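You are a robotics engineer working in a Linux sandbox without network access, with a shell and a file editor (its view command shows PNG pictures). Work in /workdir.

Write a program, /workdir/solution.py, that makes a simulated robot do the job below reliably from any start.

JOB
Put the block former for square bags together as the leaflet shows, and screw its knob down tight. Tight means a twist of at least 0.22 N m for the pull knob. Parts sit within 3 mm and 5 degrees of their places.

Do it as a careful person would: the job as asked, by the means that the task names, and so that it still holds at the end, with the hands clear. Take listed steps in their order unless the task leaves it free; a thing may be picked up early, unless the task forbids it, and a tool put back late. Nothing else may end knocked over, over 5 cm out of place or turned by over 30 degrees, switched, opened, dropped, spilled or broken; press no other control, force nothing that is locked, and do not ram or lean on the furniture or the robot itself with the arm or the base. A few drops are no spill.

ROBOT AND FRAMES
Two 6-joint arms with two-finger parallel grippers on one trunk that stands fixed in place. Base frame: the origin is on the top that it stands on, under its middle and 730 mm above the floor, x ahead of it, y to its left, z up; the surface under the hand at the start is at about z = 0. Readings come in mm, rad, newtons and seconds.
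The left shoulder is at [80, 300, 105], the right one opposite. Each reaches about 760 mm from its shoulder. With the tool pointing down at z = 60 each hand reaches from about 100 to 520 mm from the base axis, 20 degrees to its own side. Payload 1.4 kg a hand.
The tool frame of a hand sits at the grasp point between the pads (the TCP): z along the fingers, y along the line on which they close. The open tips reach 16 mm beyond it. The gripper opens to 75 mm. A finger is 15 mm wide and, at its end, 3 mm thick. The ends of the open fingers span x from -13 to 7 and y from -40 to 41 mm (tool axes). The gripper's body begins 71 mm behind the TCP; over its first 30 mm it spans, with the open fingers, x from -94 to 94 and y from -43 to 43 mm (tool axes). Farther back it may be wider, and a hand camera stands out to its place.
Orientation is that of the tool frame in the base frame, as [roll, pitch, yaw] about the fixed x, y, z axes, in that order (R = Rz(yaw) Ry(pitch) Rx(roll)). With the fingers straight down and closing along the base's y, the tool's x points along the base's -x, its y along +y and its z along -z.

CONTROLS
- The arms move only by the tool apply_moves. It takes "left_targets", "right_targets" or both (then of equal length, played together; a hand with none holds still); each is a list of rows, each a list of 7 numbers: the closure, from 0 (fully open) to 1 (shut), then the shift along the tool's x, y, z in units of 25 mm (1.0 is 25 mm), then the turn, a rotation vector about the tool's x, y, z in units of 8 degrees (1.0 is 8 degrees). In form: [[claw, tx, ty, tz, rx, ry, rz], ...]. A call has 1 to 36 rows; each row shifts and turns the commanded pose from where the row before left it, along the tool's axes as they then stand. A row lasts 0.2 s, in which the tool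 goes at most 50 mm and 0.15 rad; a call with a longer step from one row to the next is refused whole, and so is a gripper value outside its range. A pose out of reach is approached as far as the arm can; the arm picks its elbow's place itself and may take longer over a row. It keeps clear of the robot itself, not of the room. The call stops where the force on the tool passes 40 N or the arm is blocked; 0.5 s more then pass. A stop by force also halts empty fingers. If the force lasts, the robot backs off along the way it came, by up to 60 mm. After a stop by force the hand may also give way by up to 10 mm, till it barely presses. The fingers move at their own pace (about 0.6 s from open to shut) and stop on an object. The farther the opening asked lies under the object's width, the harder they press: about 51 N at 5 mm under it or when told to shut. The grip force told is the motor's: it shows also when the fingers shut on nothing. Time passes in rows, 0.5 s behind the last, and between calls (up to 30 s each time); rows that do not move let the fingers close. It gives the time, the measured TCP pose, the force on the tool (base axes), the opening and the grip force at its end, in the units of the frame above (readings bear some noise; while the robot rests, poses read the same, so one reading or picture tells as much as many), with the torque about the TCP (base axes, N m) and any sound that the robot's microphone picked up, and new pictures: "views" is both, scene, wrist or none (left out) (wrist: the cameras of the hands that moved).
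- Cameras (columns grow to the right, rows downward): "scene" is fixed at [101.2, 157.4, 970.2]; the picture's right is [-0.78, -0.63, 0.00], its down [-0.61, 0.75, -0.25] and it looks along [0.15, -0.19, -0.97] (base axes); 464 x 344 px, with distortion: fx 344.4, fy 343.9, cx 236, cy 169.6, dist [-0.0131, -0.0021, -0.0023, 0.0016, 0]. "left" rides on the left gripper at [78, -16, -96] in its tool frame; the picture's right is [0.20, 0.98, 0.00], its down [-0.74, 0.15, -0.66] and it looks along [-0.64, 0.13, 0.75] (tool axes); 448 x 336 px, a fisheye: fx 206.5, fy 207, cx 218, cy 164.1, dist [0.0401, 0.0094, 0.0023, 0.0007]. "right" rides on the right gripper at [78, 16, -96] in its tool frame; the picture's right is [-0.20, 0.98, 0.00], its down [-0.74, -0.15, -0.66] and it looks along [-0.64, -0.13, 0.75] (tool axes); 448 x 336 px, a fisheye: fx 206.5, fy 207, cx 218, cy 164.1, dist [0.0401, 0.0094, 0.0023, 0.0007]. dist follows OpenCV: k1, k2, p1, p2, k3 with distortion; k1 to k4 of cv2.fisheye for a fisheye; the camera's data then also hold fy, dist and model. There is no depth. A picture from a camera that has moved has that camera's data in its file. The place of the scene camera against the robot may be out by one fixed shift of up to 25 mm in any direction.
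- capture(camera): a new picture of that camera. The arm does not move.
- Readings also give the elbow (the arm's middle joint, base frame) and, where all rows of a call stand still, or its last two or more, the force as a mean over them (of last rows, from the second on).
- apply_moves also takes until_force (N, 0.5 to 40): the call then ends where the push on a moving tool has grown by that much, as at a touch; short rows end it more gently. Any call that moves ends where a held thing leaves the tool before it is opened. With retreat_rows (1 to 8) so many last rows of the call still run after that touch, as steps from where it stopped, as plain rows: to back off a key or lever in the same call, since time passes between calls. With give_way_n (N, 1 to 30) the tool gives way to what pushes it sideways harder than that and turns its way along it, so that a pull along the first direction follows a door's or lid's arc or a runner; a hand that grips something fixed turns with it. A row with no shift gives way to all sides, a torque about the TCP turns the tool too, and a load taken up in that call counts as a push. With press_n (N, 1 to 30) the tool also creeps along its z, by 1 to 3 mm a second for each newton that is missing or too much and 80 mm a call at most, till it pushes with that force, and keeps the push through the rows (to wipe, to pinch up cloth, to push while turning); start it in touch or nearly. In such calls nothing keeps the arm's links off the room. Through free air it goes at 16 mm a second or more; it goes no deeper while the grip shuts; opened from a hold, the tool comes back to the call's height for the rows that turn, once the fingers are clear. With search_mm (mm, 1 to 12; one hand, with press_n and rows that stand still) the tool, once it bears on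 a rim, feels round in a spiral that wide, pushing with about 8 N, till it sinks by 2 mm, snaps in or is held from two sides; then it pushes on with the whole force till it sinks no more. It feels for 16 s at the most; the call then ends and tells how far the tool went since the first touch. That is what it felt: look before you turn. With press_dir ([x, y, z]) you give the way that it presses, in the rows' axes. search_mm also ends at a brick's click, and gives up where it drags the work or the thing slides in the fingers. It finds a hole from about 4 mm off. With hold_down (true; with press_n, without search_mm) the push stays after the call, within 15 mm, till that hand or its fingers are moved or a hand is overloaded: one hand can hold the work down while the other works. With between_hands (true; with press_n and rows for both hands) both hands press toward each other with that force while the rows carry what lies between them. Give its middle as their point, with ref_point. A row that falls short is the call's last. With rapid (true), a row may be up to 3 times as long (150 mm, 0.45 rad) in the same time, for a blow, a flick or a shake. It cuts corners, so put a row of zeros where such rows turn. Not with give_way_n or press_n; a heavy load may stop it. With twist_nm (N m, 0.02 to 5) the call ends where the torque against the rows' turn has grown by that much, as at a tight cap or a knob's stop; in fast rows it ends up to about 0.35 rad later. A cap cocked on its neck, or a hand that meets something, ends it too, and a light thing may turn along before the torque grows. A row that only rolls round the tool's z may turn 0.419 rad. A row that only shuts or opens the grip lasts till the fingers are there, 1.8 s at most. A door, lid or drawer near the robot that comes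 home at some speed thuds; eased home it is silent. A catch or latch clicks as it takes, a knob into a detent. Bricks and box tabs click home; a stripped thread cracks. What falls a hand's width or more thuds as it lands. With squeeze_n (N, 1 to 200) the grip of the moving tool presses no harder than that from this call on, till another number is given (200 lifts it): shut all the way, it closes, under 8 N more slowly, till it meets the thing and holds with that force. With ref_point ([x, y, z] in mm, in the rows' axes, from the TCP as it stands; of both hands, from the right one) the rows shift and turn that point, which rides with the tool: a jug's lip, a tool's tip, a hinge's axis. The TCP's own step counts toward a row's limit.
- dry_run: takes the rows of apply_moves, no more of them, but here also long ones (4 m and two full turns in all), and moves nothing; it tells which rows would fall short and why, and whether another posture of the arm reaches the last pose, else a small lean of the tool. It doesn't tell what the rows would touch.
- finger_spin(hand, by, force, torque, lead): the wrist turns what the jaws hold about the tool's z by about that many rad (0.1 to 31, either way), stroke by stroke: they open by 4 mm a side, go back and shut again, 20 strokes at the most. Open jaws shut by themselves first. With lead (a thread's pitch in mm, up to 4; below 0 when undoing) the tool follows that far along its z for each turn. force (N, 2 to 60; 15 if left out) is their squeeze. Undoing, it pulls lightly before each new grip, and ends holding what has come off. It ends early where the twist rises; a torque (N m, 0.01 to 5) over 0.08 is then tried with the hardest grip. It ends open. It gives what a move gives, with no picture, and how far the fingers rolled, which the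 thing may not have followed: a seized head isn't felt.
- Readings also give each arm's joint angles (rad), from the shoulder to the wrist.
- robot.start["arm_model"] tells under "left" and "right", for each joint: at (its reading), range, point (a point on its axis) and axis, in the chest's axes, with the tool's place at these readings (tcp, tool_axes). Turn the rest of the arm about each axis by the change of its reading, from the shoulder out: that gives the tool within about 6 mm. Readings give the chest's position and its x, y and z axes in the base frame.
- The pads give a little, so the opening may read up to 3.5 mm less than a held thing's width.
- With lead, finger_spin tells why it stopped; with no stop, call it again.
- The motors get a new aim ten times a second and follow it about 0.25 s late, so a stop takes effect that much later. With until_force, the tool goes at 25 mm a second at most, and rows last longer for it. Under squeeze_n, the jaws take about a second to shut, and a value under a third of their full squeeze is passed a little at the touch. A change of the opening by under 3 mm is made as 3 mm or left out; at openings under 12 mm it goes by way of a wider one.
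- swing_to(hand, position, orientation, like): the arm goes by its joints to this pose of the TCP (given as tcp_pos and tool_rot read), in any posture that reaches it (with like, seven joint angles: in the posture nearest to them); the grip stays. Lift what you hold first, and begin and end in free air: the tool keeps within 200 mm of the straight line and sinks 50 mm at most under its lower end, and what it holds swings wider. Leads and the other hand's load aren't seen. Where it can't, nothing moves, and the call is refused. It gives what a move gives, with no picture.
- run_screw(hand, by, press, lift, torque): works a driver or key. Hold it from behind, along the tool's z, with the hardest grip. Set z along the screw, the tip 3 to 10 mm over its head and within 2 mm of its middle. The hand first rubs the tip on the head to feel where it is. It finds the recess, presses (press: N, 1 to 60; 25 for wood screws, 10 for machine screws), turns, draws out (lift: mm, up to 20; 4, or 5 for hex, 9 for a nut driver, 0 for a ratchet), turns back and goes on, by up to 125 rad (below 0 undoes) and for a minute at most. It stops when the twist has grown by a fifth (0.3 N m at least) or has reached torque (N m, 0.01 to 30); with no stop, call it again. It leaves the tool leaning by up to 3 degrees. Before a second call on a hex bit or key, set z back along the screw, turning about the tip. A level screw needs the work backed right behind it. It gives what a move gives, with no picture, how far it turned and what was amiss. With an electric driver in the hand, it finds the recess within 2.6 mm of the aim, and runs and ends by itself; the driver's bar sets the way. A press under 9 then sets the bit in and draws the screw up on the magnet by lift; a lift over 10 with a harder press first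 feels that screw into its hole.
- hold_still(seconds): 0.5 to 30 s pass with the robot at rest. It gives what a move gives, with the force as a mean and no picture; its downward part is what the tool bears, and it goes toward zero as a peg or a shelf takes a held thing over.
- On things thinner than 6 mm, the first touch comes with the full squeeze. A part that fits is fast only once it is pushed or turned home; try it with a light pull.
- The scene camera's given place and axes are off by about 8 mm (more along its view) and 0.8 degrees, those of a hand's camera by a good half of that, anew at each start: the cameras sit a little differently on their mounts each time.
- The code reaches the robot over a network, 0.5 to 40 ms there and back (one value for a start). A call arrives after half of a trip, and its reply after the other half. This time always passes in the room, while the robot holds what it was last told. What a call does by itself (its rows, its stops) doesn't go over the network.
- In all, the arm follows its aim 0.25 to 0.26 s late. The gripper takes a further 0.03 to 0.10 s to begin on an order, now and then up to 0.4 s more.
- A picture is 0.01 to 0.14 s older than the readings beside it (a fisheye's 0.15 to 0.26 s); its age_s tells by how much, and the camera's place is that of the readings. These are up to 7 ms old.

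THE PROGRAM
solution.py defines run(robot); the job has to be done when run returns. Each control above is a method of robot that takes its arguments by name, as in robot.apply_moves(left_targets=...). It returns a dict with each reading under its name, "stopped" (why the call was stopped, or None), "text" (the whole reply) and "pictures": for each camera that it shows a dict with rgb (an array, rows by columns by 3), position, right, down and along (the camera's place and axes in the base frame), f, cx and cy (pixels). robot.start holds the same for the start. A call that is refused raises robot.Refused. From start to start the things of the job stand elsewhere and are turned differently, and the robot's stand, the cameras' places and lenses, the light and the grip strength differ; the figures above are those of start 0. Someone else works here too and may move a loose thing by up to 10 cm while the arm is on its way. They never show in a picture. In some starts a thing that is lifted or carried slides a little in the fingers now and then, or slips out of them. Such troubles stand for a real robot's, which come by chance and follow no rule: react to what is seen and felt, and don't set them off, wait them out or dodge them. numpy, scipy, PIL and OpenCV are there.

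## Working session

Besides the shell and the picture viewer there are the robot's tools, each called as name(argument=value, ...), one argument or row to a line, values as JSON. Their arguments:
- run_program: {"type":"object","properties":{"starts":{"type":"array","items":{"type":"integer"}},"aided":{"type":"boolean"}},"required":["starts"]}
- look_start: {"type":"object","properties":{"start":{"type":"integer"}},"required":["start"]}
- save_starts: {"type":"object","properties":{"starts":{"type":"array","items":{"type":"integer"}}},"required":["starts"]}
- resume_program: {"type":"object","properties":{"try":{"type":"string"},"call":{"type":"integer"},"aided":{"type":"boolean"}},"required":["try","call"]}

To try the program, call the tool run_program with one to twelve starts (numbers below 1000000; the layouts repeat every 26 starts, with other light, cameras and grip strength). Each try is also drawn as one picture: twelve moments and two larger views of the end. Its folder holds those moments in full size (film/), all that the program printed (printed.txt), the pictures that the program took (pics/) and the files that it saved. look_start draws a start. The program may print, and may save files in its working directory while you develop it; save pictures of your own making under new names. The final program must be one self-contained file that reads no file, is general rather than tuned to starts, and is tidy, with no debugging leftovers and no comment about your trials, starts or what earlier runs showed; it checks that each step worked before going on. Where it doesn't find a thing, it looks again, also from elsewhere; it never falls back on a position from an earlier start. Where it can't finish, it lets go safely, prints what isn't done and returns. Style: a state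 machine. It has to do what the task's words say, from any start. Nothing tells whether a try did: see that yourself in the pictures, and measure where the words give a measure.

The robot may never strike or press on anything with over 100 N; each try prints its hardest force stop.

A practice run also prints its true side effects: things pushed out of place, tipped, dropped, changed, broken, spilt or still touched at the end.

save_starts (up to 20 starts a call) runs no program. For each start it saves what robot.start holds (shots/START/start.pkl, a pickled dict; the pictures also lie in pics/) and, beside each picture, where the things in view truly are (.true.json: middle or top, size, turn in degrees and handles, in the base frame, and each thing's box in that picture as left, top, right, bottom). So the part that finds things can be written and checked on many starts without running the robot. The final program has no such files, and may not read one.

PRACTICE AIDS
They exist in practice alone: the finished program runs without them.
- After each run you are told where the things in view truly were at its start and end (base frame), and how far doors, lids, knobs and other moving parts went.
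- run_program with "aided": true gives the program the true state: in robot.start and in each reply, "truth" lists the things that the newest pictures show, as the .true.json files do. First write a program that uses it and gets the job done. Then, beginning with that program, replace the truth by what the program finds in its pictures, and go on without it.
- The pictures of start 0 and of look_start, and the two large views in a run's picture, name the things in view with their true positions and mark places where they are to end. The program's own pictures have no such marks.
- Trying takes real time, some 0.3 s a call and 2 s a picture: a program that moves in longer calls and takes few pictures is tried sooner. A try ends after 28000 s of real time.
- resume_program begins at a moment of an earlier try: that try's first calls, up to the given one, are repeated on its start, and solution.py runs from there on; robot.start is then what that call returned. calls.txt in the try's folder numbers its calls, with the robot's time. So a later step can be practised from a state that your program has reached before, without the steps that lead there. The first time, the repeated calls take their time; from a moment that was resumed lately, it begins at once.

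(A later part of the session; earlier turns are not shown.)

```bash
cd /workdir && sed -n 1,420p src/g_scene.py
```

```text
# ----------------------------------------------------------------------------
# What is on the table, as the hand cameras show it
# ----------------------------------------------------------------------------
ON_TABLE = spread_of((0, 0, 0.1), (0.05, 0.05, 0))
ANY_POSE = spread_of(15, 10)
IN_HAND = spread_of((2.0, 0.5, 2.0), (0.7, 2.0, 0.7))
# Ever wilder guesses of how a held part has moved: mm down, mm aside, degrees of swing, and their doubt
SLIPS = [((0, 3, 6, 10), (0,), (0,), 1), ((-4, 0, 5, 10, 16), (-6, 0, 6), range(-24, 25, 8), 4),
         ((0, 8), (0,), range(-96, 97, 8), 4)]
TABLE_CELLS = np.array([[(x, y, 0.0) for y in range(-800, 800, 10)] for x in range(-100, 900, 10)])
CLUTTER_HEIGHT, LEAFLET_MARGIN = 42.0, 12.0
# Half the size of the plate on which an arm stands
MOUNTING_PLATE = np.array([44.0, 104.0, 10.0])


def doubt_on_table(mm, degrees):
    return ON_TABLE + spread_of((mm, mm, 0), (0, 0, degrees))


def lattice(step, count):
    """Level points round the origin, so many steps to each side."""
    return np.array(at_height(itertools.product(step * np.arange(-count, count + 1), repeat=2), 0.0))


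def both(matrix):
    return np.kron(np.eye(2), matrix)


def widened(depth, size):
    """The pixels at which a depth map shows something, and those round them."""
    return cv2.dilate(np.uint8(np.isfinite(depth)), np.ones((size, size))) > 0


def footprint_gap(shape, frame, points):
    """How far, seen from above, points lie outside a shape's bounding box."""
    local = carry(inverse(frame), points * (1, 1, 0) + UP * carry(frame, shape.centre)[2])
    return np.linalg.norm(np.maximum(np.maximum(shape.low - local, local - shape.high), 0), axis=-1)


class Part:
    """A part whose pose is kept in the base frame, or in the tool frame of the arm that holds it."""

    def __init__(self, kind, frame):
        self.kind, self.shape, self.frame = kind, SHAPES[kind], frame
        self.holder, self.seat = None, None
        self.trust, self.nearest, self.sight, self.match = 0, np.inf, None, None

    def correct(self, step):
        self.frame = pose(self.frame[:3, 3] + step[:3], rotation(step[3:]) @ self.frame[:3, :3])

    def where(self):
        return self.frame if self.holder is None else self.holder.tool() @ self.frame

    def middle(self):
        return carry(self.where(), self.shape.centre)


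class Sight(Picture):
    """A picture from a hand camera, with the arm's joints at that moment."""

    def __init__(self, arm, data):
        super().__init__(data, arm.cast)
        self.arm, self.joints = arm, arm.joints
        self.explanations, self.former_missed, self.up = {}, False, self.camera()[2, :3]
        self.hand = hand_shape(round(arm.opening * 2) / 2)
        self.hand_depth = self.depth_map([self.own_hand()])
        self.open_view = self.usable & ~widened(self.hand_depth, 5)

    def camera(self):
        return self.arm.tool(self.joints) @ self.arm.mount()

    def own_hand(self):
        return self.hand, inverse(self.arm.mount())

    def frame_of(self, part):
        if part.holder is self.arm:
            return inverse(self.arm.mount()) @ part.frame
        return inverse(self.camera()) @ part.where()

    def camera_slopes(self):
        """How the camera moves, in its own axes, with each of the arm's errors."""
        camera, errors, slopes = self.camera(), self.arm.errors, []
        for index in range(len(errors)):
            errors[index] += 1e-4
            slopes.append(step_between(camera, self.camera()) / 1e-4)
            errors[index] -= 1e-4
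        return np.array(slopes).T

    def slopes(self, frame, camera_slopes, part=None, in_hand=False):
        """How a thing seen at this pose moves, in its own axes, with all that the filter estimates."""
        slopes = np.zeros((6, len(self.arm.rig.belief.spread)))
        moved = np.vstack([camera_slopes[:3] + np.cross(camera_slopes[3:].T, frame[:3, 3]).T, camera_slopes[3:]])
        used = MOUNT if in_hand else slice(None)
        slopes[:, self.arm.slot[used]] = -(both(frame[:3, :3].T) @ moved)[:, used]
        if part is not None:
            slopes[:, part.slot] = both(part.frame[:3, :3].T)
        return slopes

    def patches(self, kind, ignored=False):
        """Area and middle of each patch that has a part's colour."""
        mask = np.uint8((self.shares[kind] > 0.5) & self.open_view & np.logical_not(ignored))
        _, _, stats, centres = cv2.connectedComponentsWithStats(cv2.morphologyEx(mask, cv2.MORPH_OPEN, np.ones((3, 3))))
        areas = stats[1:, cv2.CC_STAT_AREA]
        return [(area, tuple(centre.round())) for area, centre in zip(areas, centres[1:]) if area > 30]

    def agreement(self, kind, window=slice(None)):
        """1 where a part's colour shows, -1 where the table does, and a little under 0 for anything else."""
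        return 1.25 * self.shares[kind][window] - 0.75 * self.shares['table'][window] - 0.25

    def overlay(self, kind, frame, hidden, reach):
        """Slide a part's silhouette over its colour: best score, its pixel shift, and the share in view."""
        window, depth = self.silhouette(SHAPES[kind], frame, reach + 4)
        body = np.isfinite(depth)
        if body.sum() < 12:
            return 0.0, np.zeros(2), 0.0
        ring = widened(depth, 7) & ~body
        if kind == 'sole':  # only its upward faces are grey; the others mirror the table
            above = self.pixel_rays[window][body] * depth[body, None] + self.up
            body[body] = SHAPES[kind].distance(carry(inverse(frame), above)) > 0.5
        body = cv2.erode(body.astype(np.uint8), np.ones((3, 3))) > 0
        shown = self.usable[window] & (hidden[window] > np.where(np.isfinite(depth), depth, depth.min()) - 2)
        scores = sum(cv2.matchTemplate(np.float32(np.pad(gain * shown, reach)), np.float32(mask), cv2.TM_CCORR)
                     for gain, mask in ((self.agreement(kind, window), body), (-0.6 * self.shares[kind][window], ring)))
        row, column = np.unravel_index(scores.argmax(), scores.shape)
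        return scores.max(), np.array([column, row]) - reach, (body & shown).sum()

    def locate(self, kind, guesses, spread, others, tries=1, slide=True):
        """The best match for a part, starting from those of the guessed poses that fit its colour best."""
        shape = SHAPES[kind]
        hidden = np.minimum(self.hand_depth, self.depth_map(others, self.window(shape, guesses[0], 60)))
        starts = []
        for guess in guesses:
            moves = np.vstack([edge_slopes(self, guess, shape.centre[None], normal[None])[0] for normal in np.eye(2)])
            doubt = moves @ spread @ moves.T
            reach = int(min(40, 3 * np.sqrt(np.trace(doubt))))
            score, moved, _ = self.overlay(kind, guess, hidden, reach * (slide and reach > 2))
            starts.append((score, guess, guess @ nudge(spread @ moves.T @ np.linalg.solve(doubt, moved))))
        starts.sort(key=lambda start: -start[0])
        reaches = (5, 3, 2, 2) if reach > 2 else (3, 2, 2)
        best = None
        for _, guess, start in starts[:tries]:
            match = Match(self, shape, guess, spread, start, others + [self.own_hand()], reaches)
            score, _, match.area = self.overlay(kind, match.frame, hidden, 0)
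            match.colour = score / max(match.area, 1)
            match.merit = match.support + 0.5 * match.colour - 0.002 * match.surprise
            if best is None or match.merit > best.merit:
                best = match
        return best


class Scene:
    def __init__(self, rig):
        self.rig, self.belief = rig, rig.belief
        self.parts, self.seated, self.sights = [], {}, []
        self.leaflet, self.leaflet_margin, self.wall = None, LEAFLET_MARGIN, None
        self.shaken = self.puzzled = False
        self.bare = np.zeros(TABLE_CELLS.shape[:2], bool)
        self.cluttered = ~self.bare
        overview = rig.robot.start['pictures']['scene']
        self.overview = Picture(overview, colour_cast(overview['rgb']))

    def bodies(self, sight, without=None):
        """All known things but one, in the frame of a camera."""
        bodies = [(part.shape, sight.frame_of(part)) for part in self.parts if part is not without]
        if self.leaflet is not None:
            bodies.append((LEAFLET, inverse(sight.camera()) @ self.leaflet))
        other = sight.arm.other
        return bodies + [(hand_shape(round(other.opening)), inverse(sight.camera()) @ other.tool())]

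    def loose(self, kind=None):
        return [part for part in self.parts if not part.holder and not part.seat and kind in (None, part.kind)]

    def free_seats(self, kind=None):
        return [name for name, seat in SEATS.items() if name not in self.seated and kind in (None, seat.kind)]

    def missing(self):
        """The kinds of which fewer parts are known than the former needs."""
        return list(collections.Counter(seat.kind for seat in SEATS.values())
                    - collections.Counter(part.kind for part in self.parts))

    def doubtful_seats(self):
        """The seats into which a lost part may have dropped, with the pose that it would have there."""
        return [(name, self.seated['sole'].frame @ SEATS[name].place) for name in self.free_seats()
                if SEATS[name].kind in self.missing() and SEATS[name].anchor in self.seated]

    def misfit(self, name):
        """How far a seated part is from its place on the sole: mm aside, mm up, and degrees."""
        part, place = self.seated[name], self.seated['sole'].frame @ SEATS[name].place
        step = step_between(place, most_like(part.kind, part.frame, place))
        return np.array([length(step[:2]), step[2], length(step[3:]) / DEG])

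    def look(self, arm, search=False):
        sight = Sight(arm, arm.picture())
        arm.checked = arm.checked or not arm.load and self.measure_mount(sight)
        self.study(sight, search or bool(self.missing()))
        return sight

    def forget(self, part):
        self.parts = [other for other in self.parts if other is not part]
        self.seated.pop(part.seat, None)
        part.seat = part.sight = None

    def take(self, part, arm, spot):
        """The jaws have shut on this spot of a part, which squares it up between them."""
        frame = inverse(arm.tool()) @ part.frame
        nearest = frame[:3, np.abs(frame[1, :3]).argmax()]
        square = np.cross(nearest * np.sign(nearest[1]), (0, 1, 0))
        frame = pose(matrix=rotation(square)) @ frame
        part.frame = shift(y=-carry(frame, spot)[1]) @ frame
        self.seated.pop(part.seat, None)
        part.holder, part.seat, arm.load = arm, None, part
        self.belief.fade(part.slot, 0, 1.5 * IN_HAND)

    def let_go(self, arm, seat=None):
        """The part in the hand now rests on the table, or in the named seat."""
        part, arm.load = arm.load, None
        part.frame = shift(z=SEATS[seat].place[2, 3] if seat else 0.0) @ at_rest(part.kind, part.where())
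        part.holder, part.seat, part.nearest = None, seat, np.inf
        self.belief.fade(part.slot, 0, doubt_on_table(6, 4))
        if seat:
            self.seated[seat] = part

    def jostle(self, mm, degrees):
        """The former may have been pushed as a whole, and its parts within their play."""
        self.belief.fade(self.seated['sole'].slot, 1, doubt_on_table(mm, degrees))
        for name, seat in SEATS.items():
            if name in self.seated and seat.anchor:
                part, anchor = self.seated[name], self.seated[seat.anchor]
                place = anchor.frame @ inverse(SEATS[seat.anchor].place) @ seat.place
                step = step_between(place, most_like(part.kind, part.frame, place))
                part.frame = place @ nudge(step * (0.5, 0.5, 1, 0.5, 0.5, 1 if seat.anchor == 'sole' else 0.5))
                slopes = np.eye(6)
                slopes[:3, 3:] = np.cross(np.eye(3), part.frame[:3, 3] - anchor.frame[:3, 3]).T
                play = spread_of(seat.play[:3], (0.15, 0.15, seat.play[3]))
                self.belief.tie(part.slot, anchor.slot, slopes, both(part.frame[:3, :3]) * play)

    def table_seen(self, sights):
        seen = np.zeros(TABLE_CELLS.shape[:2], bool)
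        for sight in [self.overview] + sights:
            pixels = sight.project(carry(inverse(sight.camera()), TABLE_CELLS))
            seen |= sight.inside(pixels) & (sight.look_up(sight.shares['table'], pixels) > 0.7)
        return seen

    def map_table(self, sights):
        """Where no picture shows the bare table or a known thing, something else may be lying."""
        self.bare |= self.table_seen(sights)
        for part in self.loose():
            self.bare |= footprint_gap(part.shape, part.frame, TABLE_CELLS) < 25
        known = (footprint_gap(LEAFLET, self.leaflet, TABLE_CELLS) < 20) | (np.linalg.norm(TABLE_CELLS, axis=-1) < 75)
        for arm in self.rig.arms:
            known |= (np.abs(TABLE_CELLS - arm.chain.base) < MOUNTING_PLATE + 20).all(-1)
        patches = cv2.morphologyEx(np.uint8(~self.bare & ~known), cv2.MORPH_OPEN, np.ones((5, 5)))
        self.cluttered = cv2.dilate(patches, np.ones((7, 7))) > 0

    def clutter_at(self, points):
        cells = np.round((points[..., :2] - TABLE_CELLS[0, 0, :2]) / 10).astype(int)
        cells = np.clip(cells, 0, np.array(self.cluttered.shape) - 1)
        return self.cluttered[cells[..., 0], cells[..., 1]]

    def measure_mount(self, sight):
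        """The outline of the fingers tells how the camera sits on the hand."""
        for _ in range(2):
            hand, guess = sight.own_hand()
            slopes = sight.slopes(guess, sight.camera_slopes(), in_hand=True)
            spread = self.belief.foresee(slopes)
            starts = [shift(x, y) @ guess for x in (-4, 0, 4) for y in (-4, 0, 4)]
            match = max((Match(sight, hand, guess, spread, start, [], (6, 4, 2, 2)) for start in starts),
                        key=lambda match: match.support)
            if match.support > 0.8:
                self.belief.update(slopes, match.information, match.pull)
                sight.hand_depth = sight.depth_map([sight.own_hand()])
                return True
        return False

    def settle_drift(self, sight):
        """The small errors that the arm's model leaves change as the arm moves on."""
        arm = sight.arm
        keep = np.exp(-0.02 - length(sight.joints - arm.looked_from) / 0.6)
        self.belief.fade(arm.slot[DRIFT], keep, ARM_DOUBT[DRIFT] * np.sqrt(1 - keep ** 2))
        arm.errors[DRIFT] *= keep
        arm.looked_from = sight.joints

    def study(self, sight, search=True):
        """Follow the known parts in a picture, then look in it for others."""
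        self.settle_drift(sight)
        camera_slopes = sight.camera_slopes()
        parts = sorted(self.parts, key=lambda part: length(sight.frame_of(part)[:3, 3]))
        missed = [part for part in parts
                  if part.holder in (None, sight.arm) and not self.follow(sight, part, camera_slopes)]
        for part, other in itertools.combinations(self.loose(), 2):
            if part.kind == other.kind and length(part.middle() - other.middle()) < 12:
                self.forget(other)
        if any(part.seat and not self.is_buried(part) for part in missed):
            self.find_former(sight, camera_slopes, self.top_part() in missed or not self.former_in(sight))
            sight.former_missed = not self.former_in(sight)
        if search and self.former_in(sight):
            self.search_seats(sight, camera_slopes)
        while search and self.search(sight, camera_slopes):
            pass

    def former_in(self, sight):
        return any(part.sight is sight for part in self.seated.values()
                   if part.kind != 'knob' and not self.is_buried(part))

    def is_buried(self, part):
        """Under its blocks only a rim of the sole shows, which mirrors the table's colour."""
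        return part.seat == 'sole' and 'first filler' in self.seated

    def follow(self, sight, part, camera_slopes):
        """Correct a part's pose by a picture; False if the part should show there and does not."""
        guess, others = sight.frame_of(part), self.bodies(sight, part)
        points = carry(guess, part.shape.points[::4])
        shown = sight.inside(sight.project(points)) & (hit_distance(points, others + [sight.own_hand()], -1) > 1)
        loose = part.holder is None and part.seat is None
        if shown.mean() < (0.45 if loose else 0.1):
            return True
        slopes = sight.slopes(guess, camera_slopes, part, part.holder is not None)
        if part.holder:
            match = self.match_in_hand(sight, part, slopes, others)
        else:
            spread = self.belief.foresee(slopes)
            match = sight.locate(part.kind, [guess], spread, others, slide=not self.is_buried(part))
        may_shine = part.kind == 'knob' or match.support > 0.85
        coloured = match.colour > (-0.08 if may_shine else 0.3) or self.is_buried(part)
        if match.support > (0.36 if part.holder and part.kind == 'knob' else 0.55) and coloured and match.surprise < 40:
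            self.belief.update(slopes, match.information, match.pull_toward(guess))
            part.trust, part.sight, part.match = min(part.trust + 1, 3), sight, match
        elif loose and match.area > 60:
            gone, close = match.colour < -0.1, match.range < 330
            part.trust -= 2 * gone + close + (gone and close)
            if part.trust < 0:
                self.forget(part)
        return part.sight is sight or match.support > 0.45 and match.colour > 0.8

    def top_part(self):
        return next(self.seated[name] for name in ('cover', 'core', 'sole') if name in self.seated)

    def former_fit(self, sight, gains, moved, shifts):
        """For the former, moved so and then by each shift: its pixels of the right colour, in view, and in all."""
        camera = sight.camera()
        bodies = [(part.shape, inverse(camera) @ moved @ part.frame) for part in self.seated.values()]
        middle = carry(bodies[0][1], FORMER.centre)
        rays = middle + lattice(7.0, 18)[:, :2] @ np.linalg.svd(middle[None])[2][1:]
        depths = np.array([hit_distance(rays, [body]) for body in bodies])
        hit = np.isfinite(depths.min(0))
        rays, owners, points = rays[hit], depths.argmin(0)[hit], rays[hit] * depths.min(0)[hit, None]
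        areas = (7.0 * sight.focal[0]) ** 2 * length(middle) / np.linalg.norm(rays, axis=1) ** 3
        areas *= (owners > 0) | (np.abs(carry(camera, points)[:, 2] - PLATE_HEIGHT) < 1)
        shifted = points + (shifts @ camera[:3, :3])[:, None]
        columns, rows = np.clip(sight.project(shifted).round().astype(int), 0, (sight.width - 1, sight.height - 1)).T
        found = gains[owners[:, None], rows, columns].T
        areas = areas * (points ** 2).sum(1) / (shifted ** 2).sum(2)
        return (areas * [found, found != 0, np.ones(found.shape)]).sum(2)

    def find_former(self, sight, camera_slopes, doubted):
        """The former may have been turned or pushed as a whole: find the least move after which its colours fit."""
        sole, parts = self.seated['sole'].frame, list(self.seated.values())
        others = sight.depth_map([(part.shape, sight.frame_of(part)) for part in self.parts if part.holder])
        gains = np.array([sight.agreement(part.kind) * sight.open_view * np.isinf(others) for part in parts])
        moved, still = np.eye(4), np.zeros((1, 3))
        before, in_view, _ = self.former_fit(sight, gains, moved, still)[:, 0]
        if before > 0.7 * in_view and not doubted:
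            return
        for step, angle, count in ((16.0, 12 * DEG, 7), (6.0, 4 * DEG, 3), (2.0, 1.3 * DEG, 3)):
            shifts, options = lattice(step, count), []
            for index in range(-count, count + 1):
                candidate = spun(moved, carry(moved, sole[:3, 3]), index * angle)
                travel = np.linalg.norm(shifts + carry(candidate, sole[:3, 3]) - sole[:3, 3], axis=1)
                effort = travel + abs(yaw_of(candidate)) / DEG
                scores = self.former_fit(sight, gains, candidate, shifts)[0] * (1 - effort / 600)
                options.append((scores.max(), pose(shifts[scores.argmax()]) @ candidate))
            moved = max(options, key=lambda option: option[0])[1]
        after, in_view, whole = self.former_fit(sight, gains, moved, still)[:, 0]
        needed = np.interp(length(carry(moved, sole[:3, 3]) - sole[:3, 3]), (15, 40), (0.45, 0.7))
        if after > max(0.5 * in_view, before + 0.03 * in_view + 40) and in_view > needed * whole:
            for part in parts:
                part.frame, part.sight = moved @ part.frame, None
            self.jostle(4.0, 3.0)
            for part in parts[::-1]:
                self.follow(sight, part, camera_slopes)

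    def match_in_hand(self, sight, part, slopes, others):
        """A held part may have slid or swung between the pads; a wilder guess has to fit clearly better."""
        to_camera, own, best = inverse(sight.arm.mount()), slopes[:, part.slot], None
        down = sight.arm.tool()[:3, :3].T @ -UP * (1, 0, 1)
        across = np.cross(down, (0, 1, 0))
        for drops, sides, swings, doubt in SLIPS:
            guesses = [to_camera @ pose(drop * down + side * across) @ turn(y=swing * DEG) @ part.frame
                       for drop, side, swing in itertools.product(drops, sides, swings)]
            spread = self.belief.foresee(slopes) + own @ np.diag(doubt * IN_HAND) ** 2 @ own.T
            match = sight.locate(part.kind, guesses, spread, others, tries=4 * doubt, slide=False)
            if best is None or match.merit > best.merit + 0.08:
                best, added = match, doubt * IN_HAND
            if best.support > 0.62:
                break
        self.belief.fade(part.slot, 1, added)
        return best

    def search_seats(self, sight, camera_slopes):
        for name, place in self.doubtful_seats():
            part, doubt = Part(SEATS[name].kind, place), spread_of((2, 2, SEATS[name].play[2] + 1), (0.3, 0.3, 3))
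            guess = sight.frame_of(part)
            spread = self.belief.foresee(sight.slopes(guess, camera_slopes)) + np.diag(doubt ** 2)
            match = sight.locate(part.kind, [guess], spread, self.bodies(sight), slide=False)
            if match.area > 150 and match.support > 0.68 and match.colour > 0.5 and match.surprise < 20:
                part.frame, part.seat, part.sight, part.match = sight.camera() @ match.frame, name, sight, match
                self.belief.enrol(part, doubt)
                self.parts.append(part)
                self.seated[name] = part

    def search(self, sight, camera_slopes):
        """Add the part that best explains a patch of colour which no known part accounts for."""
        sure = [(part.shape, sight.frame_of(part)) for part in self.parts
                if part.holder or part.seat or (part.sight is sight and part.nearest < 1.3 * part.match.range)]
        explained = widened(sight.depth_map(sure), 5)
        if self.shaken:
            leaflet = widened(sight.depth_map([(LEAFLET, inverse(sight.camera()) @ self.leaflet)]), 9)
            sight.shares['sole'] = sight.shares['paper'] * ~leaflet
        found = []
        for kind in filter(self.free_seats, SHAPES):
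```

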